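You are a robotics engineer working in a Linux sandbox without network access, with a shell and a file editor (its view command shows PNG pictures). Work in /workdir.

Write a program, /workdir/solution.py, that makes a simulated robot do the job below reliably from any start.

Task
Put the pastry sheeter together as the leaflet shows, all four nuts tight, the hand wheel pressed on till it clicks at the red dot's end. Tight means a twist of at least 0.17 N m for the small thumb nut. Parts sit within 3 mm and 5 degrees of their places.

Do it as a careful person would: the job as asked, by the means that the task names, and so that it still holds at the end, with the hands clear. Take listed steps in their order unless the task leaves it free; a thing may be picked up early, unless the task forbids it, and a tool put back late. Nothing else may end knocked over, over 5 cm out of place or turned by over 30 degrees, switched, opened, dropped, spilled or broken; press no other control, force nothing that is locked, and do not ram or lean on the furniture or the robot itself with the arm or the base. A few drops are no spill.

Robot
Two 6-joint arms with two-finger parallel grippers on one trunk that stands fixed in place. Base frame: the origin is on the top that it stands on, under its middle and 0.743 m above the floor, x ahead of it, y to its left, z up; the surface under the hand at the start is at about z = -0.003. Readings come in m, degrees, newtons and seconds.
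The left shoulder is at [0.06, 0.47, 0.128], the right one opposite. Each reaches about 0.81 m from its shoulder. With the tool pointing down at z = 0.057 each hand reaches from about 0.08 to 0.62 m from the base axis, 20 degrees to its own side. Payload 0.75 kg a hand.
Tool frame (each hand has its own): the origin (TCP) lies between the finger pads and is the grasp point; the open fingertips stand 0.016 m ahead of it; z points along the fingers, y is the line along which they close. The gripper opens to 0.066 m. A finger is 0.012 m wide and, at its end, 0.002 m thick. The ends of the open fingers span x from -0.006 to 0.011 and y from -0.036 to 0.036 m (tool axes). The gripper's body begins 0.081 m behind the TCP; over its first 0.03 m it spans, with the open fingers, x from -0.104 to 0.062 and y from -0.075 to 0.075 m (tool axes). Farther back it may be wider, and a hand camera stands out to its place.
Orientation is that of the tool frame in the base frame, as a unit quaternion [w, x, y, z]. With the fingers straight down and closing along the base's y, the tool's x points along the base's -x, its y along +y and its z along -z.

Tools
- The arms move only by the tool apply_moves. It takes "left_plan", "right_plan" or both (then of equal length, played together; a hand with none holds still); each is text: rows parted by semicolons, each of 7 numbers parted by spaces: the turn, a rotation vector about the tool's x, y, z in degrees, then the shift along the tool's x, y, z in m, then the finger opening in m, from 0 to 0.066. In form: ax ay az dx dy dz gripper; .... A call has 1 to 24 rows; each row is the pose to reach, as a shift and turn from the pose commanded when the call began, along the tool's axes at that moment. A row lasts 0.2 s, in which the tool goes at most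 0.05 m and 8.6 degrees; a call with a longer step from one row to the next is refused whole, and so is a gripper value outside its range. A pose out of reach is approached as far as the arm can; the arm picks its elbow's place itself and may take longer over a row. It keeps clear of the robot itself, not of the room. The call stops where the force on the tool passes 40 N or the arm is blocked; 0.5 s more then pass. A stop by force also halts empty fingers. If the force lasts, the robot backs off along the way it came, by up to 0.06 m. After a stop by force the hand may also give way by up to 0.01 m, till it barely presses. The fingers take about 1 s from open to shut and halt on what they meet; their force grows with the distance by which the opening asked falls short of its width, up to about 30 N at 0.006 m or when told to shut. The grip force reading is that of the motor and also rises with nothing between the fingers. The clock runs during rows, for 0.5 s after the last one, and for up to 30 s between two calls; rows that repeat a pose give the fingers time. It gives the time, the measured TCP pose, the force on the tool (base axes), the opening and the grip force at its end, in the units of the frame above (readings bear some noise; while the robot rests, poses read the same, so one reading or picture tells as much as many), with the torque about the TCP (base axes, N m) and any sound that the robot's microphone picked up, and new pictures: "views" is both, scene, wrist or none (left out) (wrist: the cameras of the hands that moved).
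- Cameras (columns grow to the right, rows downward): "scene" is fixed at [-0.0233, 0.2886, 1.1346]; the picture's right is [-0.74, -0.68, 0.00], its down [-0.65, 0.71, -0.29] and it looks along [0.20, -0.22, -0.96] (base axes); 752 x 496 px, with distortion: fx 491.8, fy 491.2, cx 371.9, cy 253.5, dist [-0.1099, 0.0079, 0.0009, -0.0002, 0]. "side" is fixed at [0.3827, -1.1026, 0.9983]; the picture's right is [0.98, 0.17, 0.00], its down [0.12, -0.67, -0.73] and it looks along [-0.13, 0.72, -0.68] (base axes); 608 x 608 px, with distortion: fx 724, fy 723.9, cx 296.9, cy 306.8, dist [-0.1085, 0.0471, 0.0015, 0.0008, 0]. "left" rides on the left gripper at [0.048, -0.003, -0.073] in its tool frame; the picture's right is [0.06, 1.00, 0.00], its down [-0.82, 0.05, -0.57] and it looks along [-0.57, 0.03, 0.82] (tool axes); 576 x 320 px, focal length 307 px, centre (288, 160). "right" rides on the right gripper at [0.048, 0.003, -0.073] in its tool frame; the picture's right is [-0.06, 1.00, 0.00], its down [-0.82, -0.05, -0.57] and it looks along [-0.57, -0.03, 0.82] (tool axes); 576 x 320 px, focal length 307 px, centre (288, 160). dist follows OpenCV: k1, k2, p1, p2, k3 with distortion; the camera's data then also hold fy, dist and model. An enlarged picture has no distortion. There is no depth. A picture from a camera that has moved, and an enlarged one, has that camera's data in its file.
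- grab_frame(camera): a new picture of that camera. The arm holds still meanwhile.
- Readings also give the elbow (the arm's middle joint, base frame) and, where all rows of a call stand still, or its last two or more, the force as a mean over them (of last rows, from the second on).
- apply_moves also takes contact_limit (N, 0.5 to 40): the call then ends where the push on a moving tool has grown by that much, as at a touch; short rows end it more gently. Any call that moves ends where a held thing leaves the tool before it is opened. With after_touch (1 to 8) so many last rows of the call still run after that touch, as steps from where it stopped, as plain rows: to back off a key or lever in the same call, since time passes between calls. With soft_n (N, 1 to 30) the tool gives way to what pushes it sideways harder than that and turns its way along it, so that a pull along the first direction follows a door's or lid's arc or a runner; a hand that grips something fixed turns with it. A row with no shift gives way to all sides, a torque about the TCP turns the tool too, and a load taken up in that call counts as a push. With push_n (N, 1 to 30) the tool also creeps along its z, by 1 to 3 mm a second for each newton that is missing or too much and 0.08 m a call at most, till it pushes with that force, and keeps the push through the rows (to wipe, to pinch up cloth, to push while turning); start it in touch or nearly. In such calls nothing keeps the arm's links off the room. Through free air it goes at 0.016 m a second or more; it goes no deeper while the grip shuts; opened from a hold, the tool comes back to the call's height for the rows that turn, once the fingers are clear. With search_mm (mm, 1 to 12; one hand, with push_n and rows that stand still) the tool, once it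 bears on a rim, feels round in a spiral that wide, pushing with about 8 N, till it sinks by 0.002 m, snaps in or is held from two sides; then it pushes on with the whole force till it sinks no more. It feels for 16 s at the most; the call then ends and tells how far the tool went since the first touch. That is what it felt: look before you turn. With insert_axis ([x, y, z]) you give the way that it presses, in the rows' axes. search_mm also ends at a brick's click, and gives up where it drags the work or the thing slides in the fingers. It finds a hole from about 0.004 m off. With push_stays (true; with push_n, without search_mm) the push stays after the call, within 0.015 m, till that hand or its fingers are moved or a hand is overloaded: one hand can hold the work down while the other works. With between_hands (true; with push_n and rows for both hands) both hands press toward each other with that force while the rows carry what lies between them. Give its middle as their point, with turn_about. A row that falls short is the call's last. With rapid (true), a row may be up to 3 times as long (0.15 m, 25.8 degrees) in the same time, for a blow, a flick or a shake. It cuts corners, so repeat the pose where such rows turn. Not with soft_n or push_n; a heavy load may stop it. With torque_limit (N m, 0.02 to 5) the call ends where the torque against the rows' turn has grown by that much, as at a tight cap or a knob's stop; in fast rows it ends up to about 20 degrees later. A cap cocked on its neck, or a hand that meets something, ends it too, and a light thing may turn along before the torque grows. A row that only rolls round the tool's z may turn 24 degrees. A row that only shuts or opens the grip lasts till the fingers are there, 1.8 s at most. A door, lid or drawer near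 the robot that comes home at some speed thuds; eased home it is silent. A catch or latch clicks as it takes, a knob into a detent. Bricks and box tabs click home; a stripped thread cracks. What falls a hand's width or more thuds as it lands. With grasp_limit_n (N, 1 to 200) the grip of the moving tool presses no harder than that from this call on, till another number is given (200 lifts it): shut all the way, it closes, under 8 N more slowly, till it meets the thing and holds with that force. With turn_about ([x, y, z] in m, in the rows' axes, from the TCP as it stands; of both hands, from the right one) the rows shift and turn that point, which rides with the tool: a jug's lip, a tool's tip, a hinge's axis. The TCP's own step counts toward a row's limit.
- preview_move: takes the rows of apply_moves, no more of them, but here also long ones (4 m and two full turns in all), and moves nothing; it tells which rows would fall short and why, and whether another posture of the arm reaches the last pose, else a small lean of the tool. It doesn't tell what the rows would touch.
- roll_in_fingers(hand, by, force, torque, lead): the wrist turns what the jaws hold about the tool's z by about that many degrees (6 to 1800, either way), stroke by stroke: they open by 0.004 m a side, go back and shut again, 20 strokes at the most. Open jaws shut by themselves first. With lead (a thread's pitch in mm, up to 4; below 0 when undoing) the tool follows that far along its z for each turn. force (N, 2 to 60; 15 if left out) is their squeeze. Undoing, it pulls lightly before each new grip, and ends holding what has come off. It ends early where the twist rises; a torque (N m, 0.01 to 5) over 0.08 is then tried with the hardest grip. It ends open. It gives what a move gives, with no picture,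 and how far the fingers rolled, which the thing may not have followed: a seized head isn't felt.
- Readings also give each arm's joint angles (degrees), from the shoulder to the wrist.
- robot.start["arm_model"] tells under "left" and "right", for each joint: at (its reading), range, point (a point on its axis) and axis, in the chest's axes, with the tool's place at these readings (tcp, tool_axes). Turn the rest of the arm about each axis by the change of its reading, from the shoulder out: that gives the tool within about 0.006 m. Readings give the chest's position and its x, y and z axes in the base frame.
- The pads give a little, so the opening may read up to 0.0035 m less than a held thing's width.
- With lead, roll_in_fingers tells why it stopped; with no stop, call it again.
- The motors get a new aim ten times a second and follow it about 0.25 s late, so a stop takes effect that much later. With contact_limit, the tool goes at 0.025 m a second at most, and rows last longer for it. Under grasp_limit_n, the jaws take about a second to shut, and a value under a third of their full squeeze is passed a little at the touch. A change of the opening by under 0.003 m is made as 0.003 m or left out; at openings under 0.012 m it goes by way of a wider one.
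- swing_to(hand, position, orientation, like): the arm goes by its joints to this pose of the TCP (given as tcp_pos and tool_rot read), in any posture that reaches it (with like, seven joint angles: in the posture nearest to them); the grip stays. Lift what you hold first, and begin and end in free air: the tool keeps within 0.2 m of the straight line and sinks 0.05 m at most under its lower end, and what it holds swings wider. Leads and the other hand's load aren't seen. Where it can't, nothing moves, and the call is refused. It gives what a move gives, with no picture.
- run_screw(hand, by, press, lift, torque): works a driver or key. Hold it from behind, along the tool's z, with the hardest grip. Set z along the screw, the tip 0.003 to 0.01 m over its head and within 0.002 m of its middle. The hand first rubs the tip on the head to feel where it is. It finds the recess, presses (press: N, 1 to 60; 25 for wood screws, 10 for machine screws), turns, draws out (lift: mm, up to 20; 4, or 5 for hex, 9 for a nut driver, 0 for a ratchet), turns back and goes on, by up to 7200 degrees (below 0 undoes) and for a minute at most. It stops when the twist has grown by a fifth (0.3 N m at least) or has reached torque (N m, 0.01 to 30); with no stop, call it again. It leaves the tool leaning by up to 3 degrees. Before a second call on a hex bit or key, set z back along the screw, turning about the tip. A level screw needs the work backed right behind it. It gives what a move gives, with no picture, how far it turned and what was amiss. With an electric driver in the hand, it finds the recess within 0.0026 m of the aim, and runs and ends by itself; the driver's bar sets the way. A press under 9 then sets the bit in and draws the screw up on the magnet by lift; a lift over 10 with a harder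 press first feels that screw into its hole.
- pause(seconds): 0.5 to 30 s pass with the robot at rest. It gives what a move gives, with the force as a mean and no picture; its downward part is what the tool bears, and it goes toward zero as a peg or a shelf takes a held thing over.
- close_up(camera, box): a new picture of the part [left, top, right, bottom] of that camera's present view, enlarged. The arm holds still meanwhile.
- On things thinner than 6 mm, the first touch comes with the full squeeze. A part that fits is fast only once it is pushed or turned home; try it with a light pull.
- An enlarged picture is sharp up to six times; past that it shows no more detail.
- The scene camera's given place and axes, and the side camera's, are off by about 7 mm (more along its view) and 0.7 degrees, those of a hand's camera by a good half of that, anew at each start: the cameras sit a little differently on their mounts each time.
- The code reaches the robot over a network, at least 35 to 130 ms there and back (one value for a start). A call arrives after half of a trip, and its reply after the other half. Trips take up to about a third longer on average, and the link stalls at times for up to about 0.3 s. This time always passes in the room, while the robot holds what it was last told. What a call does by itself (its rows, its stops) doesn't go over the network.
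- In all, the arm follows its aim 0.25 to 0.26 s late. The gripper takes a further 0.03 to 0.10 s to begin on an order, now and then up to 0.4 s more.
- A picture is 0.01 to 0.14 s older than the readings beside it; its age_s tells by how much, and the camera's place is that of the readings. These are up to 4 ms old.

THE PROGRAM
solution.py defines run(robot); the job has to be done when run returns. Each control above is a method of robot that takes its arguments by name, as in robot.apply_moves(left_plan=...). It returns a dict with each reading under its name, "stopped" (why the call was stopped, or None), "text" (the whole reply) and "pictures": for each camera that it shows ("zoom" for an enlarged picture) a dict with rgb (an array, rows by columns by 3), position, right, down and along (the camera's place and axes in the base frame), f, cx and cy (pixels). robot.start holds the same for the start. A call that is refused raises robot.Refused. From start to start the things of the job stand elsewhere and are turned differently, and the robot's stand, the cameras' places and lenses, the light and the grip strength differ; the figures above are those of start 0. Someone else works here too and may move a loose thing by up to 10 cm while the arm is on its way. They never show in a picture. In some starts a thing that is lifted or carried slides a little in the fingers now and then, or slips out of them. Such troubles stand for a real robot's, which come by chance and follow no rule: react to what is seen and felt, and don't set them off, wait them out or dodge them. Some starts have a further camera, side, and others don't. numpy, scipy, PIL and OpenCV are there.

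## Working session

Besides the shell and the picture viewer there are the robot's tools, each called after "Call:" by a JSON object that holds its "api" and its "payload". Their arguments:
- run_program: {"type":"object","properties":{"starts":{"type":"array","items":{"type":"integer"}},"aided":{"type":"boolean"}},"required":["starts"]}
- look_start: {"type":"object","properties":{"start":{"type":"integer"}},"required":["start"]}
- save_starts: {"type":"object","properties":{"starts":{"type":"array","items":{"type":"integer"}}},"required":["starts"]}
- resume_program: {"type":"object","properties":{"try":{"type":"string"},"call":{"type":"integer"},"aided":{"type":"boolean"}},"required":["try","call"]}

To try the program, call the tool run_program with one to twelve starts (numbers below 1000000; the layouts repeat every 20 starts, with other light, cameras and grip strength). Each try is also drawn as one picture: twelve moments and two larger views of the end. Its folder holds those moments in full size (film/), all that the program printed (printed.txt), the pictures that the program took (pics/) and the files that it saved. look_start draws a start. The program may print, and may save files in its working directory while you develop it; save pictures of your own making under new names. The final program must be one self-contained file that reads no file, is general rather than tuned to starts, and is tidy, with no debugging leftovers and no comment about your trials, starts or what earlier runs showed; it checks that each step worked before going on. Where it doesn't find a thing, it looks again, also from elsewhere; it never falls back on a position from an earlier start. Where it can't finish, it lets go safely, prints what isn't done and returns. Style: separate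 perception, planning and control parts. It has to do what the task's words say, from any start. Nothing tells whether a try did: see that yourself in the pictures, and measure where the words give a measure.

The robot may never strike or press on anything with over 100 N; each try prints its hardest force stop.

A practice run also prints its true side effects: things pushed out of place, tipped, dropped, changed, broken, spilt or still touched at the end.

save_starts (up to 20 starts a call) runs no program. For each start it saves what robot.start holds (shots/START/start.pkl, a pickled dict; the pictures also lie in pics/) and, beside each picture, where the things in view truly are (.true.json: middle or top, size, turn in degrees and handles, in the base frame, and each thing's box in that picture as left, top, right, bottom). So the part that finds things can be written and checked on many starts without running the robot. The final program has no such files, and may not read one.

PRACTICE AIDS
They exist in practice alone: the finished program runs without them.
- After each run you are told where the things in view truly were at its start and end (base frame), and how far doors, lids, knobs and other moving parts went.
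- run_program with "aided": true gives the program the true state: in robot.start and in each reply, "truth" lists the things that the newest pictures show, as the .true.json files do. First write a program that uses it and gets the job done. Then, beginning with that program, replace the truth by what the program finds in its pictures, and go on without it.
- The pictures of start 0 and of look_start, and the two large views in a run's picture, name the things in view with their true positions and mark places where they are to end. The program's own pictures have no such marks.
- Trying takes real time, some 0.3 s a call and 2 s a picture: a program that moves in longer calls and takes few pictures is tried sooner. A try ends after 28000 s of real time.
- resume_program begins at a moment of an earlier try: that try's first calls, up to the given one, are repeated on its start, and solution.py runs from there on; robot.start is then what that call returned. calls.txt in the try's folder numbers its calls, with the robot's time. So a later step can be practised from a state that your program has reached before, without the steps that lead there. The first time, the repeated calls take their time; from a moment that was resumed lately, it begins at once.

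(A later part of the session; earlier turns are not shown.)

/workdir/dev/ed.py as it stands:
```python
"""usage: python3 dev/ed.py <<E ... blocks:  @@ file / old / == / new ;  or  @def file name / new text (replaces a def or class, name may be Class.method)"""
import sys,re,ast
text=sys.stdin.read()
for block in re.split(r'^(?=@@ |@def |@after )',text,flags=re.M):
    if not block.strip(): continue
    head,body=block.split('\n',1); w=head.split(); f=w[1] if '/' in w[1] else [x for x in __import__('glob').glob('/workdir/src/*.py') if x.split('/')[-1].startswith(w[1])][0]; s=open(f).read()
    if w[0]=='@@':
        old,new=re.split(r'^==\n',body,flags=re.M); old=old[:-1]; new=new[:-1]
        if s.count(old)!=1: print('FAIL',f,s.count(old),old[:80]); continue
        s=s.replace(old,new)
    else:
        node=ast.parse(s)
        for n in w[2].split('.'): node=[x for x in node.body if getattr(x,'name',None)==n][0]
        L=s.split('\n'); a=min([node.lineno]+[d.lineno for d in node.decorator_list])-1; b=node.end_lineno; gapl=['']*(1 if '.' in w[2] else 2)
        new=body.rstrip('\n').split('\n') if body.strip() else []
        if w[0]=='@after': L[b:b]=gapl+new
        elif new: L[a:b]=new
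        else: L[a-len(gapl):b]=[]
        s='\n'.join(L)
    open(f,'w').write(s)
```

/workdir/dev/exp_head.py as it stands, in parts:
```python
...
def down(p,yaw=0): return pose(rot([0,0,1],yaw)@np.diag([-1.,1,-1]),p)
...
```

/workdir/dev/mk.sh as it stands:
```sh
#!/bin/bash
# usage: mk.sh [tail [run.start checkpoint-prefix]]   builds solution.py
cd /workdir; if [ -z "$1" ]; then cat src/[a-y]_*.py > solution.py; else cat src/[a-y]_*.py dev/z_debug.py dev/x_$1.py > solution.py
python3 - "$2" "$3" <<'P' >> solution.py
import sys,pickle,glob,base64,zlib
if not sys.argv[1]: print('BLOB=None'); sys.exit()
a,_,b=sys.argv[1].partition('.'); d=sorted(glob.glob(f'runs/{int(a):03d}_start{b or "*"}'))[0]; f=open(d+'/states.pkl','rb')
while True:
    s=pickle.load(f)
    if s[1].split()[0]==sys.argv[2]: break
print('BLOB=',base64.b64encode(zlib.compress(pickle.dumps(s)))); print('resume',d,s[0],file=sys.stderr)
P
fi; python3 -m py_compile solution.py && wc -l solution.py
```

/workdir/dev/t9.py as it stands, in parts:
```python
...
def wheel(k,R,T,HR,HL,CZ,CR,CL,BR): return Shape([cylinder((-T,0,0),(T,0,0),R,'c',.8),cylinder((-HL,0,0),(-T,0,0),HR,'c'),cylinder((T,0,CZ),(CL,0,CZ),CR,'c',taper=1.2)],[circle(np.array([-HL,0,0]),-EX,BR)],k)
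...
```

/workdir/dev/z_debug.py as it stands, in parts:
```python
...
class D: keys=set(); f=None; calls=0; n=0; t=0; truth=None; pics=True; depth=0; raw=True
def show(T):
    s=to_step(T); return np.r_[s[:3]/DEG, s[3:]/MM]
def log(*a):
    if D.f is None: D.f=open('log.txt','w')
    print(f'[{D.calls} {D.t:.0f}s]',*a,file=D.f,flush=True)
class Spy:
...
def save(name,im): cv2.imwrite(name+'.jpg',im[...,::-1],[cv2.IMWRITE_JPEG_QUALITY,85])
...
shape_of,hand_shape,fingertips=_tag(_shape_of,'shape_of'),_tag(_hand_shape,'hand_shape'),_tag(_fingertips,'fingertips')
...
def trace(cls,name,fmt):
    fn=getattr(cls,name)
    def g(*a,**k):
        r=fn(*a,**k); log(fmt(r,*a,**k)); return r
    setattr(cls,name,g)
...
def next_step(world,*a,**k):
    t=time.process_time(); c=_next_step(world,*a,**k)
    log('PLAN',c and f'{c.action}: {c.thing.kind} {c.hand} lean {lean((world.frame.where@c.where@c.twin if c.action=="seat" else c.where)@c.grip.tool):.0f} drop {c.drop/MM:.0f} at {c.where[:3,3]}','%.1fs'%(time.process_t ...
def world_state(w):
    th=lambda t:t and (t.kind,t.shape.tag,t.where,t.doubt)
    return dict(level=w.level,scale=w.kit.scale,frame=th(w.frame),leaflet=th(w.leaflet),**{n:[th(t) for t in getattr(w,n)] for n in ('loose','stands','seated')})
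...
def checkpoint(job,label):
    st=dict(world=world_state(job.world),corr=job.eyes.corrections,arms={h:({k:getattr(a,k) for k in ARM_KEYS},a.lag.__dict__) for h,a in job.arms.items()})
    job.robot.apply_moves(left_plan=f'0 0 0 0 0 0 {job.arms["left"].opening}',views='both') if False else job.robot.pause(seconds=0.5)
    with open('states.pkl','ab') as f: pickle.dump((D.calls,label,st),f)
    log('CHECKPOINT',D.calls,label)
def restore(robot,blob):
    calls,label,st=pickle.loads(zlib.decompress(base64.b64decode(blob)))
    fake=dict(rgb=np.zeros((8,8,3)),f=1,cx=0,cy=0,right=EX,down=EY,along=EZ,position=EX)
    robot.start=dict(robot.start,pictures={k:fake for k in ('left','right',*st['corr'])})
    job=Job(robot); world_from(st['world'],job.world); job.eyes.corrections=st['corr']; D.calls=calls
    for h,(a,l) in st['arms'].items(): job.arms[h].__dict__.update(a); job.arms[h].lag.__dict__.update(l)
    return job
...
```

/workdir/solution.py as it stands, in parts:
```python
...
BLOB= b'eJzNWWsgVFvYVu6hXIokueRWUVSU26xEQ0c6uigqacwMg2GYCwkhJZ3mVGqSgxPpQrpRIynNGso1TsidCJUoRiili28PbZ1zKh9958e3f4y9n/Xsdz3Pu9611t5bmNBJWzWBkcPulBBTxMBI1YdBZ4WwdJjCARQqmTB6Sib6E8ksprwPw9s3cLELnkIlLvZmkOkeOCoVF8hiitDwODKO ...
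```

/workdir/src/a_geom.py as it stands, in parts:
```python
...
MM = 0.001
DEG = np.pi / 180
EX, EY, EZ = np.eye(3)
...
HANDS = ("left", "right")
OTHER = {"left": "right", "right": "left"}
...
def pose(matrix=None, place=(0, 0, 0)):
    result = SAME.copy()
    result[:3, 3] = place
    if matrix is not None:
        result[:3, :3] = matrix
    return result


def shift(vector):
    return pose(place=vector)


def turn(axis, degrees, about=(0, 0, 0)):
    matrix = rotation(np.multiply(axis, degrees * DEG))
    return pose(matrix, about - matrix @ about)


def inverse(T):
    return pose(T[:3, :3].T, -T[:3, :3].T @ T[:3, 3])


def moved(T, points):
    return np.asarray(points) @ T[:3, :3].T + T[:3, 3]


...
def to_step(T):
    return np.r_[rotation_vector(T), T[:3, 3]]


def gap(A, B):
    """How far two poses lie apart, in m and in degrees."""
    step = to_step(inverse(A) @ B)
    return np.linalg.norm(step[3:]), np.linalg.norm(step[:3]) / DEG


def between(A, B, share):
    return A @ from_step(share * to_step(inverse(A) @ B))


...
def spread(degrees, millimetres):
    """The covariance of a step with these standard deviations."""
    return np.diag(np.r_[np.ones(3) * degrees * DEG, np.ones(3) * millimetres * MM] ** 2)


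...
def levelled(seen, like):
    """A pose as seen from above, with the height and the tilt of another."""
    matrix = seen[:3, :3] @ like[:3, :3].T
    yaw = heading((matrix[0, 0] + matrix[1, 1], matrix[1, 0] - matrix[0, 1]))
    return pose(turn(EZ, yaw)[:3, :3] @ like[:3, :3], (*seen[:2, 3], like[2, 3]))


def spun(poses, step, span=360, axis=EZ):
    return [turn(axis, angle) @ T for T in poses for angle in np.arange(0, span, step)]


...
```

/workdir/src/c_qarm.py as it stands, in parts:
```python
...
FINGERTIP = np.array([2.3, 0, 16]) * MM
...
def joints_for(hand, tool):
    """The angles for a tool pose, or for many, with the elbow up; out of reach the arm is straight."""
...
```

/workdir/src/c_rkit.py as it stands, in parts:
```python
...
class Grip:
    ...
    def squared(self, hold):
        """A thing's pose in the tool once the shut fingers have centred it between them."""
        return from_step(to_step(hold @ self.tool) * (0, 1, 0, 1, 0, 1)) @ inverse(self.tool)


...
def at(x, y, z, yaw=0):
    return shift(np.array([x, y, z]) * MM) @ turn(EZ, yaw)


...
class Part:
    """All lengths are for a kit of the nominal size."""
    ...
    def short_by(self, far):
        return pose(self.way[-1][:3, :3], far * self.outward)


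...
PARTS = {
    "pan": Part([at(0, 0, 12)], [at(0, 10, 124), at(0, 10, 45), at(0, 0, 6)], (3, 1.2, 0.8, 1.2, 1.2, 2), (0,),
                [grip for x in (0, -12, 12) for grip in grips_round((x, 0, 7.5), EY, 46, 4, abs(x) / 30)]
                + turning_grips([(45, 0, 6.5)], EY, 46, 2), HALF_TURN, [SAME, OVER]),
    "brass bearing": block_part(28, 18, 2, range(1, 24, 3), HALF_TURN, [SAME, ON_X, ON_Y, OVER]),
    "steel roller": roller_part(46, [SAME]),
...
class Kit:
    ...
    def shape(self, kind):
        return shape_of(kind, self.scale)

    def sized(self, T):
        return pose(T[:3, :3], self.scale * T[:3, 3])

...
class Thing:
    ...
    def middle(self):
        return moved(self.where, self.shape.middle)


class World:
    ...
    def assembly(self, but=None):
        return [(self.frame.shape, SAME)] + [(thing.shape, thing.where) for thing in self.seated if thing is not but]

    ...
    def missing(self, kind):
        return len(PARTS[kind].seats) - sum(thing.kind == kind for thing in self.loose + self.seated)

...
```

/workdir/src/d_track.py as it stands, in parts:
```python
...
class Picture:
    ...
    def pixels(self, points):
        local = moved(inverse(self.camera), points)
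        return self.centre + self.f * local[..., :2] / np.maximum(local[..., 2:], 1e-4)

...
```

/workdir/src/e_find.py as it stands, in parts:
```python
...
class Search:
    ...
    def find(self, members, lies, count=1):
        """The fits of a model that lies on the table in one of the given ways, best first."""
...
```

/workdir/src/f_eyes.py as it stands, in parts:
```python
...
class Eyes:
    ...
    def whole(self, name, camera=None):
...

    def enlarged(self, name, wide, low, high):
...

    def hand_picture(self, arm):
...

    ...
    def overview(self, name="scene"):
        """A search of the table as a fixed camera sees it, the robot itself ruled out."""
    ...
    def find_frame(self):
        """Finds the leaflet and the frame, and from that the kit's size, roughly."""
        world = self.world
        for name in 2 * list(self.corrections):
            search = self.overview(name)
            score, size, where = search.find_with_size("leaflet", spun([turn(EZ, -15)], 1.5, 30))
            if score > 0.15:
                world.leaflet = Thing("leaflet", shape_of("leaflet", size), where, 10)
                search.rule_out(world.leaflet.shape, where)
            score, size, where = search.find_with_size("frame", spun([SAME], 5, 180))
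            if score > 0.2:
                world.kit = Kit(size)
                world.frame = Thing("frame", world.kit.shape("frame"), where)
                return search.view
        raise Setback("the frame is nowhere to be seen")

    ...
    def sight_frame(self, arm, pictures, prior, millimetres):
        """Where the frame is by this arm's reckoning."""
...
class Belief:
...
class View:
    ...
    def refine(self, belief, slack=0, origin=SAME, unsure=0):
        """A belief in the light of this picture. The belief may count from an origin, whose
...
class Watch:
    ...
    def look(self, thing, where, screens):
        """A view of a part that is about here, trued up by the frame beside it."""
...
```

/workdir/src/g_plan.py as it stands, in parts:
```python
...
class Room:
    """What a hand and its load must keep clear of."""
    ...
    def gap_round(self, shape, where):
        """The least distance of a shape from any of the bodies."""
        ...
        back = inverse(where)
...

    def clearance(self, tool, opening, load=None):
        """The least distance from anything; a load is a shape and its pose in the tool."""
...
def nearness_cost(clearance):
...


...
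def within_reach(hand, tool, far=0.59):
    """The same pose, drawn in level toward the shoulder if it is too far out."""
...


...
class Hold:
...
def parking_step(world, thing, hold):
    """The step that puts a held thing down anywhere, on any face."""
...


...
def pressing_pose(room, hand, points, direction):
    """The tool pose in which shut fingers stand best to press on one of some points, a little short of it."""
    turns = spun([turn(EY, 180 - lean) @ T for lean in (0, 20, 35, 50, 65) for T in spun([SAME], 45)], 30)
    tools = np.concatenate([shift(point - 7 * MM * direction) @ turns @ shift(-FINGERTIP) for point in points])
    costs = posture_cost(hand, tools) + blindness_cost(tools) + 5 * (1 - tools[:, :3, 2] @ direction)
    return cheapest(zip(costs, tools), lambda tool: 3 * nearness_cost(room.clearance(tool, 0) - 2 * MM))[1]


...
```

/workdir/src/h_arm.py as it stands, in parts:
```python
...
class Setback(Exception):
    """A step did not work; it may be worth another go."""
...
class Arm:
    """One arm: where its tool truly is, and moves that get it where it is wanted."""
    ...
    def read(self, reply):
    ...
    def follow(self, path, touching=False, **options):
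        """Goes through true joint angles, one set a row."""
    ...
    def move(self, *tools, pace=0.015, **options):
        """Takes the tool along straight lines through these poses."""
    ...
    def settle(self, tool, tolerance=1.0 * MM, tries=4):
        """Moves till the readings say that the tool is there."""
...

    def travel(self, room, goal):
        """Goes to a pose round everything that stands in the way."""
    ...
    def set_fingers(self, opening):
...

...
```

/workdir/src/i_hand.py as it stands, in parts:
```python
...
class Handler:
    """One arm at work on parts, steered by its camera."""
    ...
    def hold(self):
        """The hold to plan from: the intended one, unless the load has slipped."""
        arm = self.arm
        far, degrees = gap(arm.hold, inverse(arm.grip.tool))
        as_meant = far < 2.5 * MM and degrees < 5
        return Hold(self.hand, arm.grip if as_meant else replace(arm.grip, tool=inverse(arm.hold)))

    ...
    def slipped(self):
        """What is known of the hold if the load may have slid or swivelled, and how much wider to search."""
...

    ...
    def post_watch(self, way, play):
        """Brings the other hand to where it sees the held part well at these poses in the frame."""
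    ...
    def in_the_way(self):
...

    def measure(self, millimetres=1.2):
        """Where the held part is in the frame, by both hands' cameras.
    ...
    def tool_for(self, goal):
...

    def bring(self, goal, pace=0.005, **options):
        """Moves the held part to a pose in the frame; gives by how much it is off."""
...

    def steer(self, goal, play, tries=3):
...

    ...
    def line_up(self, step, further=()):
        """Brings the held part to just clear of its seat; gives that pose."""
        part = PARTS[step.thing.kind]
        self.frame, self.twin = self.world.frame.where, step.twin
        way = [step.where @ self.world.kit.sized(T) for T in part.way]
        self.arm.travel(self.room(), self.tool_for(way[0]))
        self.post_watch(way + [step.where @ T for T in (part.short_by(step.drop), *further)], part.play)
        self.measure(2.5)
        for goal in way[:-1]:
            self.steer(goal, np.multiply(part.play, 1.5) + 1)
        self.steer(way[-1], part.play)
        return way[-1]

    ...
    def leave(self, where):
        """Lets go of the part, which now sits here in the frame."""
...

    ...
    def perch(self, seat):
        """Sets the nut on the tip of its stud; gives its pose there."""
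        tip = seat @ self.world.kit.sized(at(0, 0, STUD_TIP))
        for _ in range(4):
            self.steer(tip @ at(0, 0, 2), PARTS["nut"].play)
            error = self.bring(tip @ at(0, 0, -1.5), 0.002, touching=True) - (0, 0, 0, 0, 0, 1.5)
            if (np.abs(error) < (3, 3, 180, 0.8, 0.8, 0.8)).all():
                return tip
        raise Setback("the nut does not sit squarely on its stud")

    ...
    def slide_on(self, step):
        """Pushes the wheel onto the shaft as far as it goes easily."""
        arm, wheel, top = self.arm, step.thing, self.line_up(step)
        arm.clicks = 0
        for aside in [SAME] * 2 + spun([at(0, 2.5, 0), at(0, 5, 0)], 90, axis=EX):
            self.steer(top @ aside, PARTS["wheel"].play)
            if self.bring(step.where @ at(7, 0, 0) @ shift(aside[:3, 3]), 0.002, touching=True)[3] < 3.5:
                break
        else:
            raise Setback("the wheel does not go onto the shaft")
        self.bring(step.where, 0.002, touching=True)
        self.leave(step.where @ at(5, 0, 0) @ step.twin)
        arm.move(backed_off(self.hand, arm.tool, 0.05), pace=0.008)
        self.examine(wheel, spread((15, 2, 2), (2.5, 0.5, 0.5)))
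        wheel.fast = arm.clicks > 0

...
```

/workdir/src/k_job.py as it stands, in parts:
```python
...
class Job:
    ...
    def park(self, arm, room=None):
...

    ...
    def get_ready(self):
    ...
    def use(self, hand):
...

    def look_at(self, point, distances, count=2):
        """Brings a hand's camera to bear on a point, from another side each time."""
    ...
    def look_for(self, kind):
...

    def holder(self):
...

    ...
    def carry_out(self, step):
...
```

```bash
cd /workdir && python3 dev/ed.py <<'E'
@@ c_rkit
Part([at(122.5, 0, 46)], [at(34, 0, 0), at(18, 0, 0)]
==
Part([at(122, 0, 46)], [at(34, 0, 0), at(18, 0, 0)]
@@ c_rkit
    def lie(self, kind, face):
==
    def ways_round(self, kind):
        return [self.sized(T) for T in PARTS[kind].ways_round or PARTS[kind].twins]

    def misfit(self, thing, seat):
        """How far a part's middle is from its place, and by how many degrees it is turned."""
        places = seat @ self.ways_round(thing.kind)
        steps = [to_step(inverse(T) @ thing.where)[:3] * np.less(PARTS[thing.kind].play[:3], 30) for T in places]
        axis = np.mean([moved(T, thing.shape.middle) for T in self.ways_round(thing.kind)], 0)
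        return np.linalg.norm(moved(thing.where, axis) - moved(seat, axis)), np.linalg.norm(steps, axis=1).min() / DEG

    def lie(self, kind, face):
@@ g_plan
np.array([self.kit.sized(T) for T in self.part.ways_round or self.part.twins])
==
np.array(self.kit.ways_round(thing.kind))
@@ g_plan
5 * (1 - tools[:, :3, 2] @ direction)
==
9 * (1 - tools[:, :3, 2] @ direction)
@@ g_plan
            yield from itertools.islice((T for T in tries if self.room.gap_round(self.thing.shape, T) > 12 * MM),
                                        count // 4 if index else count)
==
            free = (T for T in tries if np.hypot(*T[:2, 3]) > 0.14 and self.room.gap_round(self.thing.shape, T) > 12 * MM)
            yield from itertools.islice(free, count // 4 if index else count)
@def h_arm Arm.swing
    def swing(self, aim):
        x, y, z, w = Rotation.from_matrix(aim[:3, :3]).as_quat().tolist()
        like = np.insert(joints_for(self.hand, aim), 2, 0).tolist()
        try:
            reply = self.robot.swing_to(hand=self.hand, position=aim[:3, 3].tolist(), orientation=[w, x, y, z], like=like)
        except self.robot.Refused:
            return
        self.aim, self.aim_known = (self.told, False) if self.read(reply)["stopped"] else (aim, True)
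@after h_arm Arm.settle
    def press(self, direction, newtons, farthest):
        """Presses along a line ever harder, till there is a click, this force or this much way."""
        start, aim, self.clicks = self.tool, self.joints, 0
        for _ in range(25):
            gone = (self.tool - start)[:3, 3] @ direction
            if self.clicks or gone > farthest or -self.force @ direction > newtons:
                return
            aim = aim + joints_for(self.hand, shift((gone + 4 * MM) * direction) @ start) - self.joints
            if self.follow([aim], touching=True):
                return
@def i_hand Handler.press
@def i_hand Handler.hold
    def hold(self):
        """The hold to plan from: the intended one, unless the load has slipped."""
        arm = self.arm
        far, degrees = gap(arm.hold, inverse(arm.grip.tool))
        if far < 2.5 * MM and degrees < 5:
            return Hold(self.hand, arm.grip)
        aside, _, out = moved(arm.hold @ arm.grip.tool, FINGERTIP) - FINGERTIP
        is_firm = out < 4 * MM and abs(aside) < 0.3 * arm.held.shape.radius
        return Hold(self.hand, replace(arm.grip, tool=inverse(arm.hold), seats=arm.grip.seats and is_firm))
@@ i_hand
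        hold = grip.squared(inverse(arm.tool) @ seen)
==
        if gap(arm.tool, seen @ grip.tool)[0] > 3.5 * MM:
            raise Setback(f"the hand does not get to the {thing.kind}")
        hold = grip.squared(inverse(arm.tool) @ seen)
@def i_hand Handler.lower
    def back_out(self):
        """Takes the held part out by the way that it came; gives the setback."""
        self.arm.move(*map(self.tool_for, self.way[::-1]), pace=0.004, touching=True)
        return Setback(f"the {self.arm.held.kind} does not go into its place")

    def lower(self, top, end):
        """Lowers the held part. Where it catches on a rim, it is eased off and aimed a little the other way."""
        length = gap(top, end)[0] / MM
        depth, step, aside = 0.0, 7.0, np.zeros(3)
        for _ in range(24):
            aim = min(depth + step, length)
            error = self.bring(between(top, end, aim / length) @ shift(aside * MM), 0.003, touching=True)
            reached = aim - error[5]
            if reached > length - 2 or (aim == length and reached > max(12, length - 6)):
                return
            if error[5] < 3.5 or reached > max(depth + 3, 8):
                depth, step, aside = reached, 15.0 if reached > 6 else 7.0, aside * (reached < 6)
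            else:
                depth, step = reached - 3, 7.0
                aside = np.clip(-0.5 * (error[3:] + aside), -0.7, 0.7) * (1, 1, 0)
                self.bring(between(top, end, depth / length) @ shift(aside * MM), touching=True)
        raise self.back_out()
@def i_hand Handler.line_up
    def line_up(self, step, further=()):
        """Brings the held part to just clear of its seat; gives that pose."""
        part = PARTS[step.thing.kind]
        self.frame, self.twin = self.world.frame.where, step.twin
        self.way = [step.where @ self.world.kit.sized(T) for T in part.way]
        self.arm.travel(self.room(), self.tool_for(self.way[0]))
        self.post_watch(self.way + [step.where @ T for T in (part.short_by(step.drop), *further)], part.play)
        self.measure(2.5)
        for goal in self.way[:-1]:
            self.steer(goal, np.multiply(part.play, 1.5) + 1)
        self.steer(self.way[-1], part.play)
        return self.way[-1]
@def i_hand Handler.examine
    def examine(self, thing, doubt, short=0.0):
        """Measures where a part sits in the frame, which may be this far short of where it should;
        gives how well the picture agrees."""
        view = self.watch.look(thing, thing.where, self.in_the_way())
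        outward = PARTS[thing.kind].outward
        beliefs = [view.refine(Belief(shift(far * outward) @ thing.where, doubt, -0.1 * (far > 0)), spread(1.5, 2))
                   for far in np.arange(0, short + 1 * MM, 5 * MM)]
        best = max(beliefs, key=lambda belief: belief.score)
        thing.where = best.where
        return best.score
@@ i_hand
        self.examine(thing, spread(1.5, (1, 1.5, 2)))
==
        self.examine(thing, spread(1.5, (1, 1.5, 2)), step.drop + 5 * MM)
@@ i_hand
        raise Setback("the nut does not sit squarely on its stud")
==
        raise self.back_out()
@@ i_hand
            raise Setback("the wheel does not go onto the shaft")
==
            raise self.back_out()
@@ i_hand
        self.leave(step.where @ at(5, 0, 0) @ step.twin)
==
        self.leave(step.where @ at(2.5, 0, 0) @ step.twin)
@def i_hand Handler.poise
    def press(self, points, direction, newtons, give):
        """Presses with shut fingers on one of some points of the assembly, which may give so far."""
        arm, self.frame = self.arm, self.world.frame.where
        along = self.frame[:3, :3] @ direction
        tool = pressing_pose(self.room(), self.hand, moved(self.frame, points), along)[1]
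        if tool is None:
            raise Setback("the hand does not get to where it should press")
        tool = inverse(self.frame) @ tool
        arm.set_fingers(0.0)
        arm.travel(self.room(), within_reach(self.hand, self.frame @ shift(-0.015 * direction) @ tool, 0.596))
        for millimetres in (2.5, 1.2):
            self.frame = self.eyes.sight_frame(arm, [self.eyes.hand_picture(arm)], self.frame, millimetres).where
            arm.settle(self.frame @ tool, 1.5 * MM)
        self.rebound = shift(-0.01 * along) @ arm.tool
        arm.press(along, newtons, give + 9 * MM)
@@ i_hand
        self.hold_doubt = self.watch = None
==
        self.rebound = None     # where to go back to after pressing
        self.hold_doubt = self.watch = self.way = None
@@ i_hand
        arm, room = self.arm, Room(self.world)
==
        arm, room = self.arm, Room(self.world)
        if self.rebound is not None:
            arm.move(self.rebound, pace=0.004, touching=True)
            self.rebound = None
@@ g_plan
    """The tool pose in which shut fingers stand best to press on one of some points, a little short of it."""
==
    """The cost and the tool pose in which shut fingers stand best to press on one of some points."""
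@@ g_plan
3 * nearness_cost(room.clearance(tool, 0) - 2 * MM))[1]
==
3 * nearness_cost(room.clearance(tool, 0) - 2 * MM))
@@ f_eyes
        fit = eyes.sight_frame(arm, [wide, close], frame.where, 2.5)
==
        fit = eyes.sight_frame(arm, [wide, close], frame.where, 2.5)
        if fit.score < 0.25:
            self.world.frame_is_sure = False
            raise Setback("the frame is not where it was")
@@ c_rkit
        self.loose, self.stands, self.seated = [], [], []
==
        self.frame_is_sure = True
        self.loose, self.stands, self.seated = [], [], []
@@ k_job
            self.use(hand).travel(room, tool)
            yield self.arms[hand]
==
            with contextlib.suppress(Setback):
                self.use(hand).travel(room, tool)
                yield self.arms[hand]
@@ a_geom
import copy
==
import contextlib
import copy
@after k_job Job.look_for
    def find_frame_again(self):
        world, eyes, frame = self.world, self.eyes, self.world.frame
        search = self.overview()
        lie = pose(frame.where[:3, :3], (0, 0, frame.where[2, 3] - world.level))
        for guess in search.find(world.assembly(), spun([turn(EZ, -60) @ lie], 3, 120))[:2]:
            frame.where, world.frame_is_sure = levelled(guess.where, frame.where), False
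            for arm in self.look_at(frame.middle, (0.3, 0.36)):
                picture = eyes.hand_picture(arm)
                fit = eyes.sight_frame(arm, [picture], frame.where, 2.5 if world.frame_is_sure else 6)
                if fit.score > 0.3:
                    frame.where, world.frame_is_sure = levelled(fit.where, frame.where), True
            if world.frame_is_sure:
                return
        raise Setback("the frame is nowhere to be seen")
@def k_job Job.plan
    def plan(self, kind, seat):
        world = self.world
        if not world.frame_is_sure:
            self.find_frame_again()
        if holder := self.holder():
            thing, hold = holder.arm.held, holder.hold()
            return next_step(world, [(thing, hold)], seat) or parking_step(world, thing, hold)
        if world.missing(kind):
            self.look_for(kind)
        return next_step(world, [(thing, thing.where) for thing in world.loose if thing.kind == kind], seat)
@def k_job Job.recover
    def get_clear(self):
        for handler in self.handlers.values():
            with contextlib.suppress(Setback):
                handler.get_clear()

    def press(self, thing, point, newtons, hold_down=False):
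        """Presses a part toward its seat with the hand that stands better for it."""
        frame, inward, room = self.world.frame.where, -PARTS[thing.kind].outward, Room(self.world)
        hand = min(HANDS, key=lambda hand: pressing_pose(room, hand, moved(frame, [point]), frame[:3, :3] @ inward)[0])
        arm, tops = self.use(hand), [other.top for other in self.world.seated if other.kind in ("bar", "board")]
        arm.clicks = 0
        with contextlib.suppress(Setback):
            if hold_down:
                self.handlers[OTHER[hand]].press([top for top in tops if top[0] < 0.01], -EZ, 15, 0)
        with contextlib.suppress(Setback):
            self.handlers[hand].press([point], inward, newtons, 0.01)
        thing.fast = arm.clicks > 0
        self.get_clear()

    def click_on(self, wheel):
        """Presses the wheel till it clicks; if it does not, the frame may have slid, and is held down."""
        for attempt in range(4):
            if wheel.fast:
                return
            if attempt:
                self.find_frame_again()
            self.press(wheel, moved(wheel.where, 5.7 * MM * EX), 30 + 2 * attempt, hold_down=attempt > 0)
@def k_job Job.fit
    def fit(self, kind, seat):
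        """Takes a part to its seat step by step, planning anew after each; gives the part."""
        world = self.world
        world.mishaps.clear()
        for _ in range(30):
            step = None
            try:
                step = self.plan(kind, seat)
                if step is None:
                    break
                self.carry_out(step)
                if step.action == "seat":
                    return step.thing
            except Setback:
                if step:
                    world.mishaps.append(step.tool(world))
                    world.last_seen[kind] = self.arms[step.hand].tool[:3, 3]
                self.get_clear()
        raise Setback(f"no {kind} could be brought to its place")

    def assemble(self):
        self.get_ready()
        for kind, part in PARTS.items():
            for seat in part.seats:
                thing = self.fit(kind, self.world.kit.sized(seat))
                if kind == "wheel":
                    self.click_on(thing)

    def wind_up(self):
        """Puts down what is still held, and takes the hands away."""
        self.get_clear()
        with contextlib.suppress(Setback):
            if (holder := self.holder()) and (step := parking_step(self.world, holder.arm.held, holder.hold())):
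                self.carry_out(step)
        for arm in self.arms.values():
            with contextlib.suppress(Setback):
                self.park(arm)

    def shortcomings(self):
        seated = self.world.seated
        left = {kind: len(part.seats) - sum(thing.kind == kind for thing in seated) for kind, part in PARTS.items()}
        return ([f"{count} x {kind} not fitted" for kind, count in left.items() if count]
                + [f"a {thing.kind} is not fast" for thing in seated if thing.kind in ("nut", "wheel") and not thing.fast])


def run(robot):
    job = Job(robot)
    try:
        job.assemble()
    except (Setback, robot.Refused) as trouble:
        print(f"Stopped early: {trouble}.")
    job.wind_up()
    undone = job.shortcomings()
    print(f"Not done: {'; '.join(undone)}." if undone else "The sheeter is put together.")
@@ c_rkit
        return moved(self.where, self.shape.middle)
==
        return moved(self.where, self.shape.middle)

    @property
    def top(self):
        return np.r_[self.middle[:2], moved(self.where, self.shape.points)[:, 2].max()]
E
cat > dev/x_go.py <<'E'
_run,_ready,_fit,_Job=run,Job.get_ready,Job.fit,Job
def ready(job):
    if not BLOB: _ready(job); checkpoint(job,'survey')
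    D.skip=len(job.world.seated)
def fit(job,kind,seat):
    D.skip-=1
    if D.skip>=0: return job.world.seated[-1]
    t=_fit(job,kind,seat); checkpoint(job,f'{len(job.world.seated)} {kind}'); return t
Job.get_ready,Job.fit=ready,fit
def run(robot):
    global Job
    robot=Spy(robot)
    try:
        job=restore(robot,BLOB) if BLOB else _Job(robot)
        Job=lambda r:job
        _run(robot); log('END',job.shortcomings()); final_truth(job)
    except Exception: log('CRASH',traceback.format_exc())
def final_truth(job):
    w=job.world; out={}
    for name in job.eyes.corrections:
        p=job.eyes.whole(name); px=p.pixels(moved(w.frame.where,w.frame.shape.points))
        save('end_'+name,job.eyes.enlarged(name,p,px.min(0)-22,px.max(0)+22).rgb)
    pickle.dump((world_state(w),D.truth),open('end.pkl','wb'))
E
python3 dev/ed.py <<'E'
@@ dev/z_debug.py
f' SEATED {c.thing.kind} {show(inverse(c.where@c.twin)@c.thing.where).round(1)} 
==
f' SEATED {c.thing.kind} {show(inverse(c.where@c.twin)@c.thing.where).round(1)} s={D.score:.2f} fast={int(c.thing.fast)} 
@@ dev/z_debug.py
trace(Handler,'nut_height',
==
_examine=Handler.examine
def examine(s,*a): D.score=_examine(s,*a); return D.score
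Handler.examine=examine
trace(Arm,'press',lambda r,s,d,n,f:f' PRESSED {s.hand} {-s.force@d:.0f}N clicks {s.clicks} F {s.force.round(0)}')
trace(Handler,'nut_height',
@@ dev/z_debug.py
(t.kind,t.shape.tag,t.where,t.doubt)
==
(t.kind,t.shape.tag,t.where,t.doubt,t.proof,t.fast)
@@ dev/z_debug.py
shape_of(*t[1][1]),t[2],t[3])
==
shape_of(*t[1][1]),*t[2:])
E
dev/mk.sh go; cat dev/sm.py; sed -n '/^class Search/,$p' src/e_find.py
```

```text
2979 solution.py
"""sm.py run : one-paragraph summary for each start of a run"""
import sys,glob,re
for d in sorted(glob.glob(f'/workdir/runs/{int(sys.argv[1]):03d}_start{sys.argv[2] if len(sys.argv)>2 else "*"}')):
    out=[]; n=0; L=open(d+'/log.txt').read().split('\n')
    for l in L:
        c=re.match(r'\[(\d+) ',l); c=c and c[1]
        if ' z=' in l: n+=1
        elif 'PLAN' in l:
            m=re.search(r'PLAN (.+): (.+) (left|right) lean (\d+)',l); last=m and f'{m[2][:3]}{m[3][0].upper()}{m[4] if int(m[4])>20 else ""}'; n=0
            if m and m[1] in ('set down','take over'): out.append('T' if m[1][0]=='s' else 'H')
        elif 'SEATED' in l:
            v=[[float(x) for x in g.split()] for g in re.findall(r'\[([^\]s]+)\]',l)]; e=max(map(abs,v[0][3:])); t=max(map(abs,v[1][:3])) if len(v)>1 and 'nut' not in l else 0
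            out.append(f'{last}:{n}'+(f'!e{e:.0f}t{t:.0f}@{c}' if max(e,t)>1.9 else ''))
        elif 'SETBACK' in l: out.append(f'<{c}{l.split("SETBACK")[1].replace(" the "," ")}>')
        elif 'REFUSED' in l or 'out of reach' in l: out.append(f'<{c} {"REFUSED" if "REF" in l else "OOR"}>')
        elif re.match(r'\w+Error',l): out.append(l[:100])
    print(d.split('_')[1],' '.join(out))
class Search:
    """Looks for things in a plan view; what has been found is ruled out for the next."""

    def __init__(self, view, level):
        self.view, self.level, self.shades = view, level, hues(view)
        self.grain = (view.camera[2, 3] - level) / view.f
        self.taken = ~view.seen

    def rule_out(self, shape, where):
        self.taken |= silhouette(self.view, shape, where) > 0

    def share_in_view(self, shape, where):
        return self.view.holds(self.view.pixels(moved(where, shape.edges[::5, :3]))).mean()

    def presence(self, colour, cell):
        """For each cell of pixels, whether there is something of this colour near it."""
        shades = cv2.blur(self.shades, (3, 3))[cell // 2::cell, cell // 2::cell]
        like = likeness(shades, colour) * ~self.taken[cell // 2::cell, cell // 2::cell]
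        like = cv2.dilate(like, np.ones((5, 5), np.uint8))
        return (like > 0.08) * like ** 0.12

    def laid_at(self, shape, lie, pixel):
        middle = moved(lie, shape.middle)
        return shift(self.view.on_level(pixel, self.level + middle[2]) - middle) @ lie

    def grounded(self, where, lie):
        """A fitted pose, slid along its sight line till it lies level on the table."""
        place = self.view.on_level(self.view.pixels(where[:3, 3]), self.level + lie[2, 3])
        return levelled(pose(where[:3, :3], place), shift(self.level * EZ) @ lie)

    def rough_poses(self, members, lies, count):
        """Slides the drawing of each way to lie over the view, piece by piece, as the
        perspective changes from one piece to the next."""
        view, shape = self.view, members[0][0]
        cell = int(np.clip(round(shape.radius / self.grain / 15), 2, 10))
        height = np.ptp(moved(lies[0], np.vstack(shape.corners))[:, 2])
        steps = int(np.clip(2 * view.f * self.grain / height, 12, 50))
        field = np.pad(view.edge_field(cell), ((0, 0), (steps, steps), (steps, steps)))
        presence = np.pad(self.presence(shape.colours[0], cell), steps)
        scores, ways = np.zeros(presence.shape), np.zeros(presence.shape, int)
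        unsearched = presence > 0
        while unsearched.any():
            density = cv2.blur(unsearched.astype(np.float32), (2 * steps + 1,) * 2)
            density += 0.01 * cv2.blur(density, (steps | 1,) * 2)
            column, row = cv2.minMaxLoc(density[steps:-steps, steps:-steps])[3]
            piece = np.s_[row:row + 2 * steps + 1, column:column + 2 * steps + 1]
            for way, lie in enumerate(lies):
                where = self.laid_at(shape, lie, cell * (np.array([column, row]) + 0.5))
                points, tangents, rim = visible_edges(view, members, where)
                pixels, normals = drawn(view, where, points, tangents)
                keep = thinned(pixels, normals, 2 * cell)
                worth = worth_of(normals[keep], rim[keep])
                local = slide(field, cell, steps, pixels[keep], normals[keep], worth)
                local *= presence[piece] * self.share_in_view(shape, where)
                ways[piece][local > scores[piece]] = way
                scores[piece] = np.maximum(scores[piece], local)
            unsearched[piece] = False
        for _ in range(count):
            _, score, _, peak = cv2.minMaxLoc(scores)
            if score > 0:
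                cv2.circle(scores, peak, 4, 0, -1)
                yield self.laid_at(shape, lies[ways[peak[::-1]]], cell * (np.array(peak) - steps + 0.5))

    def find(self, members, lies, count=1):
        """The fits of a model that lies on the table in one of the given ways, best first."""
        shape, fits = members[0][0], []
        for where in self.rough_poses(members, lies, 5 + 5 * count):
            doubt = carried(pose(where[:3, :3].T), spread((1, 1, 5), 4)) + depth_doubt(self.view, where)
            reaches = (12, 6, 3, 2) if shape.radius > 0.12 else (6, 4, 3, 2)
            fit = fit_edges([self.view], members, where, doubt, reaches=reaches)
            covered = silhouette(self.view, shape, fit.where) > 0
            if covered.any() and self.taken[covered].mean() < 0.5:
                fit.score *= colour_agreement(self.view, self.shades, shape, fit.where)
                fit.score *= self.share_in_view(shape, fit.where)
                fits.append(fit)
        kept = []
        for fit in sorted(fits, key=lambda fit: -fit.score):
            pixel = self.view.pixels(moved(fit.where, shape.middle))
            if all(np.linalg.norm(pixel - other) * self.grain > 0.6 * shape.radius for _, other in kept):
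                kept.append((fit, pixel))
        return [fit for fit, _ in kept]

    def find_with_size(self, kind, lies):
        """Finds a thing of unknown size; gives the score, the size and the pose.

        A model that fits above or below the table is too small or too large by as much."""
        fits = [(fit, size) for size in (0.94, 1.0, 1.06)
                for fit in self.find([(shape_of(kind, size), SAME)], lies, 0)]
        if not fits:
            return 0.0, None, None
        fit, size = max(fits, key=lambda entry: entry[0].score)
        eye = self.view.camera[:3, 3]
        growth = (eye[2] - self.level) / (eye[2] - fit.where[2, 3])
        place = eye + growth * (fit.where[:3, 3] - eye)
        return fit.score, round(size * growth, 3), shift(place) @ turn(EZ, heading(fit.where[:3, 0]))
```

Call:
{"api": "run_program", "payload": {"starts": [21,22,26,27], "aided": true}}

```text
start 21: the program ran to its end; ended at 2679 s after 2010 calls; force stops 0; side effects: sh nut1 is still touched; picture: runs/042_start21/film.png
truly, at the start (base frame, m): sheeter frame middle [0.367, 0.045, 0.055], turned -95.0 degrees; flour pan middle [0.399, 0.253, -0.003], turned -116.0 degrees; brass bearing middle [0.109, -0.15, -0.001], turned 117.0 degrees; brass bearing middle [0.311, -0.362, -0.001], turned 164.0 degrees; blue gap block middle [0.253, -0.225, 0.01], turned 7.0 degrees; blue gap block middle [0.356, -0.101, 0.01], turned -111.0 degrees; black bearing middle [0.447, -0.291, 0.002], turned -157.0 degrees; black bearing middle [0.456, -0.138, 0.002], turned -164.0 degrees; steel drive roller middle [0.178, 0.279, 0.014], turned 25.0 degrees; white upper roller middle [0.238, 0.318, 0.014], turned -155.0 degrees; clamp bar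 middle [0.387, -0.442, -0.005], turned 156.0 degrees; feed board middle [0.578, 0.25, 0.015], turned 103.0 degrees; clamp bar middle [0.485, -0.055, -0.005], turned 154.0 degrees; feed board middle [0.59, 0.414, 0.015], turned -18.0 degrees; finger guard middle [0.194, -0.032, 0.014], turned -103.0 degrees; small thumb nut middle [0.448, -0.208, -0.002], turned -105.0 degrees
truly, at the end (base frame, m): sheeter frame middle [0.367, 0.045, 0.055], turned -95.0 degrees; flour pan middle [0.367, 0.046, 0.011], turned 84.0 degrees; brass bearing middle [0.359, -0.04, 0.029], turned 85.0 degrees; blue gap block middle [0.359, -0.039, 0.058], turned -95.0 degrees; black bearing middle [0.374, 0.13, 0.089], turned -95.0 degrees; black bearing middle [0.36, -0.039, 0.089], turned 85.0 degrees; steel drive roller middle [0.365, 0.036, 0.038], turned -5.0 degrees; white upper roller middle [0.366, 0.045, 0.077], turned -5.0 degrees; clamp bar middle [0.373, 0.13, 0.107], turned -95.0 degrees; feed board middle [0.416, 0.042, 0.029], turned 85.0 degrees; clamp bar middle [0.359, -0.04, 0.108], turned 86.0 degrees; feed board middle [0.318, 0.05, 0.029], turned -95.0 degrees; finger guard middle [0.336, 0.048, 0.084], turned 85.0 degrees; small thumb nut middle [0.333, -0.037, 0.128], turned -180.0 degrees; small thumb nut middle [0.254, 0.099, 0.124], turned 147.0 degrees; small thumb nut middle [0.4, 0.128, 0.121], turned -52.0 degrees
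Stopped early: no nut could be brought to its place.
Not done: 2 x nut not fitted; 1 x wheel not fitted.

start 22: the program ran to its end; ended at 2588 s after 2058 calls; force stops 4, the hardest at 51 N; side effects: none; picture: runs/042_start22/film.png
truly, at the start (base frame, m): sheeter frame middle [0.231, 0.03, 0.057], turned -90.0 degrees; flour pan middle [-0.048, 0.152, 0.003], turned -37.0 degrees; brass bearing middle [0.026, -0.091, 0.005], turned 126.0 degrees; brass bearing middle [0.354, -0.073, 0.005], turned -93.0 degrees; blue gap block middle [0.006, -0.174, 0.015], turned 25.0 degrees; blue gap block middle [0.109, -0.092, 0.015], turned 44.0 degrees; black bearing middle [0.337, -0.127, 0.008], turned -75.0 degrees; black bearing middle [0.367, -0.303, 0.008], turned -124.0 degrees; steel drive roller middle [0.16, 0.262, 0.019], turned -8.0 degrees; white upper roller middle [0.224, 0.262, 0.019], turned -8.0 degrees; clamp bar middle [0.178, -0.123, 0.002], turned -61.0 degrees; feed board middle [0.4, 0.254, 0.02], turned -2.0 degrees; clamp bar middle [0.226, -0.253, 0.002], turned -49.0 degrees; feed board middle [0.448, 0.424, 0.02], turned -3.0 degrees; finger guard middle [0.121, 0.051, 0.019], turned -92.0 degrees; small thumb nut middle [0.224, -0.187, 0.004], turned 40.0 degrees
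truly, at the end (base frame, m): sheeter frame middle [0.367, 0.155, 0.057], turned -169.0 degrees; flour pan middle [0.367, 0.155, 0.016], turned 11.0 degrees; brass bearing middle [0.29, 0.14, 0.033], turned -169.0 degrees; blue gap block middle [0.29, 0.14, 0.06], turned -169.0 degrees; blue gap block middle [0.445, 0.171, 0.06], turned -169.0 degrees; black bearing middle [0.445, 0.17, 0.089], turned 11.0 degrees; black bearing middle [0.29, 0.14, 0.089], turned -169.0 degrees; steel drive roller middle [0.359, 0.154, 0.041], turned -79.0 degrees; white upper roller middle [0.368, 0.156, 0.077], turned 101.0 degrees; clamp bar middle [0.29, 0.139, 0.106], turned -168.0 degrees; feed board middle [0.376, 0.111, 0.033], turned -169.0 degrees; clamp bar middle [0.446, 0.17, 0.106], turned 12.0 degrees; feed board middle [0.358, 0.2, 0.033], turned -168.0 degrees; finger guard middle [0.361, 0.183, 0.084], turned -169.0 degrees; small thumb nut middle [0.038, 0.189, 0.004], turned -136.0 degrees; small thumb nut middle [0.631, 0.253, 0.008], turned 19.0 degrees
Stopped early: no nut could be brought to its place.
Not done: 3 x nut not fitted; 1 x wheel not fitted.

start 26: the program ran to its end; ended at 3262 s after 2577 calls; force stops 1, the hardest at 54 N; side effects: none; picture: runs/042_start26/film.png
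truly, at the start (base frame, m): sheeter frame middle [0.335, 0.066, 0.062], turned -13.0 degrees; flour pan middle [0.457, 0.235, 0.006], turned -89.0 degrees; brass bearing middle [0.155, -0.316, 0.008], turned 6.0 degrees; brass bearing middle [0.384, -0.455, 0.008], turned 41.0 degrees; blue gap block middle [0.416, -0.156, 0.018], turned -5.0 degrees; blue gap block middle [0.309, -0.121, 0.018], turned 87.0 degrees; black bearing middle [0.246, -0.061, 0.011], turned 146.0 degrees; black bearing middle [0.312, -0.205, 0.011], turned -70.0 degrees; steel drive roller middle [0.247, 0.351, 0.023], turned 161.0 degrees; white upper roller middle [0.312, 0.338, 0.023], turned 161.0 degrees; clamp bar middle [0.065, -0.146, 0.004], turned -35.0 degrees; feed board middle [0.58, 0.238, 0.024], turned -49.0 degrees; clamp bar middle [0.154, -0.187, 0.004], turned -136.0 degrees; feed board middle [0.541, 0.408, 0.024], turned -31.0 degrees; finger guard middle [0.173, 0.052, 0.022], turned -98.0 degrees; small thumb nut middle [0.261, -0.208, 0.007], turned -63.0 degrees
truly, at the end (base frame, m): sheeter frame middle [0.321, 0.076, 0.062], turned -17.0 degrees; flour pan middle [0.321, 0.074, 0.019], turned 163.0 degrees; brass bearing middle [0.242, 0.099, 0.037], turned 163.0 degrees; brass bearing middle [0.399, 0.052, 0.037], turned 163.0 degrees; blue gap block middle [0.243, 0.099, 0.065], turned -17.0 degrees; blue gap block middle [0.399, 0.051, 0.065], turned 163.0 degrees; black bearing middle [0.243, 0.099, 0.095], turned -17.0 degrees; black bearing middle [0.399, 0.051, 0.095], turned 163.0 degrees; steel drive roller middle [0.33, 0.073, 0.045], turned -107.0 degrees; white upper roller middle [0.322, 0.075, 0.083], turned -107.0 degrees; clamp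 bar middle [0.243, 0.099, 0.112], turned -17.0 degrees; feed board middle [0.307, 0.03, 0.037], turned -17.0 degrees; clamp bar middle [0.4, 0.05, 0.113], turned 163.0 degrees; feed board middle [0.335, 0.12, 0.037], turned 163.0 degrees; finger guard middle [0.313, 0.046, 0.09], turned 163.0 degrees; small thumb nut middle [0.261, -0.208, 0.007], turned -63.0 degrees
Stopped early: no nut could be brought to its place.
Not done: 3 x nut not fitted; 1 x wheel not fitted.

start 27: the program ran to its end; ended at 1559 s after 999 calls; force stops 0; side effects: none; picture: runs/042_start27/film.png
truly, at the start (base frame, m): sheeter frame middle [0.292, 0.017, 0.055], turned -92.0 degrees; flour pan middle [0.436, 0.248, -0.003], turned 137.0 degrees; brass bearing middle [0.387, -0.443, 0.0], turned -4.0 degrees; brass bearing middle [0.1, -0.09, 0.0], turned -18.0 degrees; blue gap block middle [0.154, -0.068, 0.01], turned 111.0 degrees; blue gap block middle [0.424, 0.026, 0.01], turned -167.0 degrees; black bearing middle [0.177, -0.182, 0.003], turned 102.0 degrees; black bearing middle [0.388, -0.363, 0.003], turned 96.0 degrees; steel drive roller middle [0.178, 0.264, 0.015], turned 24.0 degrees; white upper roller middle [0.236, 0.3, 0.015], turned 24.0 degrees; clamp bar middle [0.275, -0.447, -0.004], turned -15.0 degrees; feed board middle [0.604, 0.215, 0.016], turned -39.0 degrees; clamp bar middle [0.319, -0.155, -0.004], turned -68.0 degrees; feed board middle [0.457, 0.521, 0.016], turned 34.0 degrees; finger guard middle [0.145, 0.049, 0.014], turned -119.0 degrees; small thumb nut middle [0.409, -0.302, -0.001], turned 89.0 degrees
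truly, at the end (base frame, m): sheeter frame middle [0.292, 0.017, 0.055], turned -92.0 degrees; flour pan middle [0.293, 0.017, 0.011], turned 89.0 degrees; brass bearing middle [0.294, 0.102, 0.03], turned 88.0 degrees; brass bearing middle [0.289, -0.068, 0.03], turned 88.0 degrees; blue gap block middle [0.289, -0.068, 0.058], turned 88.0 degrees; blue gap block middle [0.294, 0.101, 0.058], turned 87.0 degrees; black bearing middle [0.289, -0.068, 0.089], turned -91.0 degrees; black bearing middle [0.294, 0.101, 0.089], turned -91.0 degrees; steel drive roller middle [0.291, 0.008, 0.038], turned -2.0 degrees; white upper roller middle [0.292, 0.018, 0.077], turned 178.0 degrees; clamp bar middle [0.275, -0.447, -0.004], turned -15.0 degrees; feed board middle [0.604, 0.215, 0.016], turned -39.0 degrees; clamp bar middle [0.319, -0.155, -0.004], turned -68.0 degrees; feed board middle [0.34, 0.016, 0.03], turned -92.0 degrees; finger guard middle [0.145, 0.049, 0.014], turned -119.0 degrees; small thumb nut middle [0.409, -0.302, -0.001], turned 89.0 degrees
Stopped early: no board could be brought to its place.
Not done: 1 x board not fitted; 1 x guard not fitted; 2 x bar not fitted; 4 x nut not fitted; 1 x wheel not fitted.
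```

```bash
cd /workdir; ls runs | tail -4; python3 dev/sm.py 42; cat runs/042*/printed.txt; du -sh runs; df -h . | tail -1
```

```text
042_start21
042_start22
042_start26
042_start27
start21 panL:5 T braL:9 braR:10 steL:4 T bluL:10 <606 blue block does not go into its place> <748 blue block does not go into its place> T bluR:9 whiL:4 T blaL:7 blaR:5 boaL:4 boaL:5 guaL:6 T barL:5 barR:6 T nutL:6 T nutL:6 <1588 nut does not go into its place> <1628 nut does not go into its place> <1670 nut does not go into its place> <1715 nut does not go into its place> <1784 nut has slipped out of fingers> <1857 there is no free way for arm> <1859 there is no free way for arm> <1949 nut does not go into its place> H <1955 nut is not where it was> H <1964 nut is not where it was> H <1974 OOR> <1978 OOR> <1982 OOR> <1985 nut is not where it was> H <1986 REFUSED> <1986 there is no free way for arm> H <1986 REFUSED> <1986 there is no free way for arm> H <1986 REFUSED> <1986 there is no free way for arm> H <1986 REFUSED> <1986 there is no free way for arm> H <1986 REFUSED> <1986 there is no free way for arm> H <1986 REFUSED> <1986 there is no free way for arm> H <1986 REFUSED> <1986 there is no free way for arm> H <1986 REFUSED> <1986 there is no free way for arm> H <1986 REFUSED> <1986 there is no free way for arm> H <1986 REFUSED> <1986 there is no free way for arm> H <1986 REFUSED> <1986 there is no free way for arm> H <1986 REFUSED> <1986 there is no free way for arm> H <1986 REFUSED> <1986 there is no free way for arm> H <1986 REFUSED> <1986 there is no free way for arm> H <1986 REFUSED> <1986 there is no free way for arm> H <1986 REFUSED> <1986 there is no free way for arm> H <1986 REFUSED> <1986 there is no free way for arm> H <1986 REFUSED> <1986 there is no free way for arm> H <1986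 REFUSED> <1986 there is no free way for arm> <1986 no nut could be brought to its place> <1986 REFUSED> <1986 there is no free way for arm> <1986 there is no free way for arm>
start22 panL:4 T braL:10 T braR:9 steL:3 bluL:10 bluR:8 whiL:3 T blaL:5 blaR:6 boaL:4 boaL:3 guaL:5 T barL:4 barR:4 nutR23:7 <1169 nut is no longer on its stud> <1242 there is no free way for arm> <1247 there is no free way for arm> <1334 nut does not go into its place> <1403 nut does not go into its place> H <1414 nut is not where it was> T <1426 OOR> <1497 nut is not where it was> <1539 there is no free way for arm> <1558 there is no free way for arm> <1651 nut does not go into its place> H <1655 arm was stopped on its way> H <1657 nut has slipped out of fingers> <1694 nut is not where it was> <1839 there is no free way for arm> <1850 there is no free way for arm> <1881 frame is not where it was> <1903 frame is nowhere to be seen> <2045 there is no free way for arm> <2050 there is no free way for arm> <2052 no nut could be brought to its place>
start26 panL:5 braR:11 <412 brass bearing does not go into its place> <560 brass bearing does not go into its place> T braL:12 steL:3 bluR23:21 <913 blue block does not go into its place> <1054 blue block does not go into its place> T bluL:9 whiL:3 blaL:5 blaR30:6 boaL:3 boaL:5 guaL:5 barL:5 barR30:5 <1530 nut does not go into its place> <1575 nut does not go into its place> <1614 nut does not go into its place> nutR:10 <2076 nut is no longer on its stud> T <2240 nut does not go into its place> H <2247 nut is not where it was> <2323 nut does not go into its place> H <2331 nut is not where it was> H <2358 fingers did not close on nut as they should> H <2381 fingers did not close on nut as they should> H <2390 nut is not where it was> H H <2424 nut is not where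 it was> H <2433 nut is not where it was> H <2443 nut is not where it was> H <2452 nut is not where it was> H <2461 nut is not where it was> H <2469 nut is not where it was> H <2477 nut is not where it was> H <2486 nut is not where it was> H <2495 nut is not where it was> H <2502 nut is not where it was> H <2511 nut is not where it was> H <2520 nut is not where it was> H <2529 nut is not where it was> H <2538 nut is not where it was> H <2546 nut is not where it was> H <2554 nut is not where it was> H <2561 nut is not where it was> <2562 no nut could be brought to its place>
start27 panL:5 T braL:9 <490 brass bearing is not where it was> <585 there is no free way for arm> braR:9 steL:3 bluL:10 bluR:8 whiL:5 T blaL:7 blaR:7 boaL:4 <993 no board could be brought to its place>
Stopped early: no nut could be brought to its place.
Not done: 2 x nut not fitted; 1 x wheel not fitted.
Stopped early: no nut could be brought to its place.
Not done: 3 x nut not fitted; 1 x wheel not fitted.
Stopped early: no nut could be brought to its place.
Not done: 3 x nut not fitted; 1 x wheel not fitted.
Stopped early: no board could be brought to its place.
Not done: 1 x board not fitted; 1 x guard not fitted; 2 x bar not fitted; 4 x nut not fitted; 1 x wheel not fitted.
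2.7G	runs
/dev/vda        252G  4.2G   77G   6% /
```

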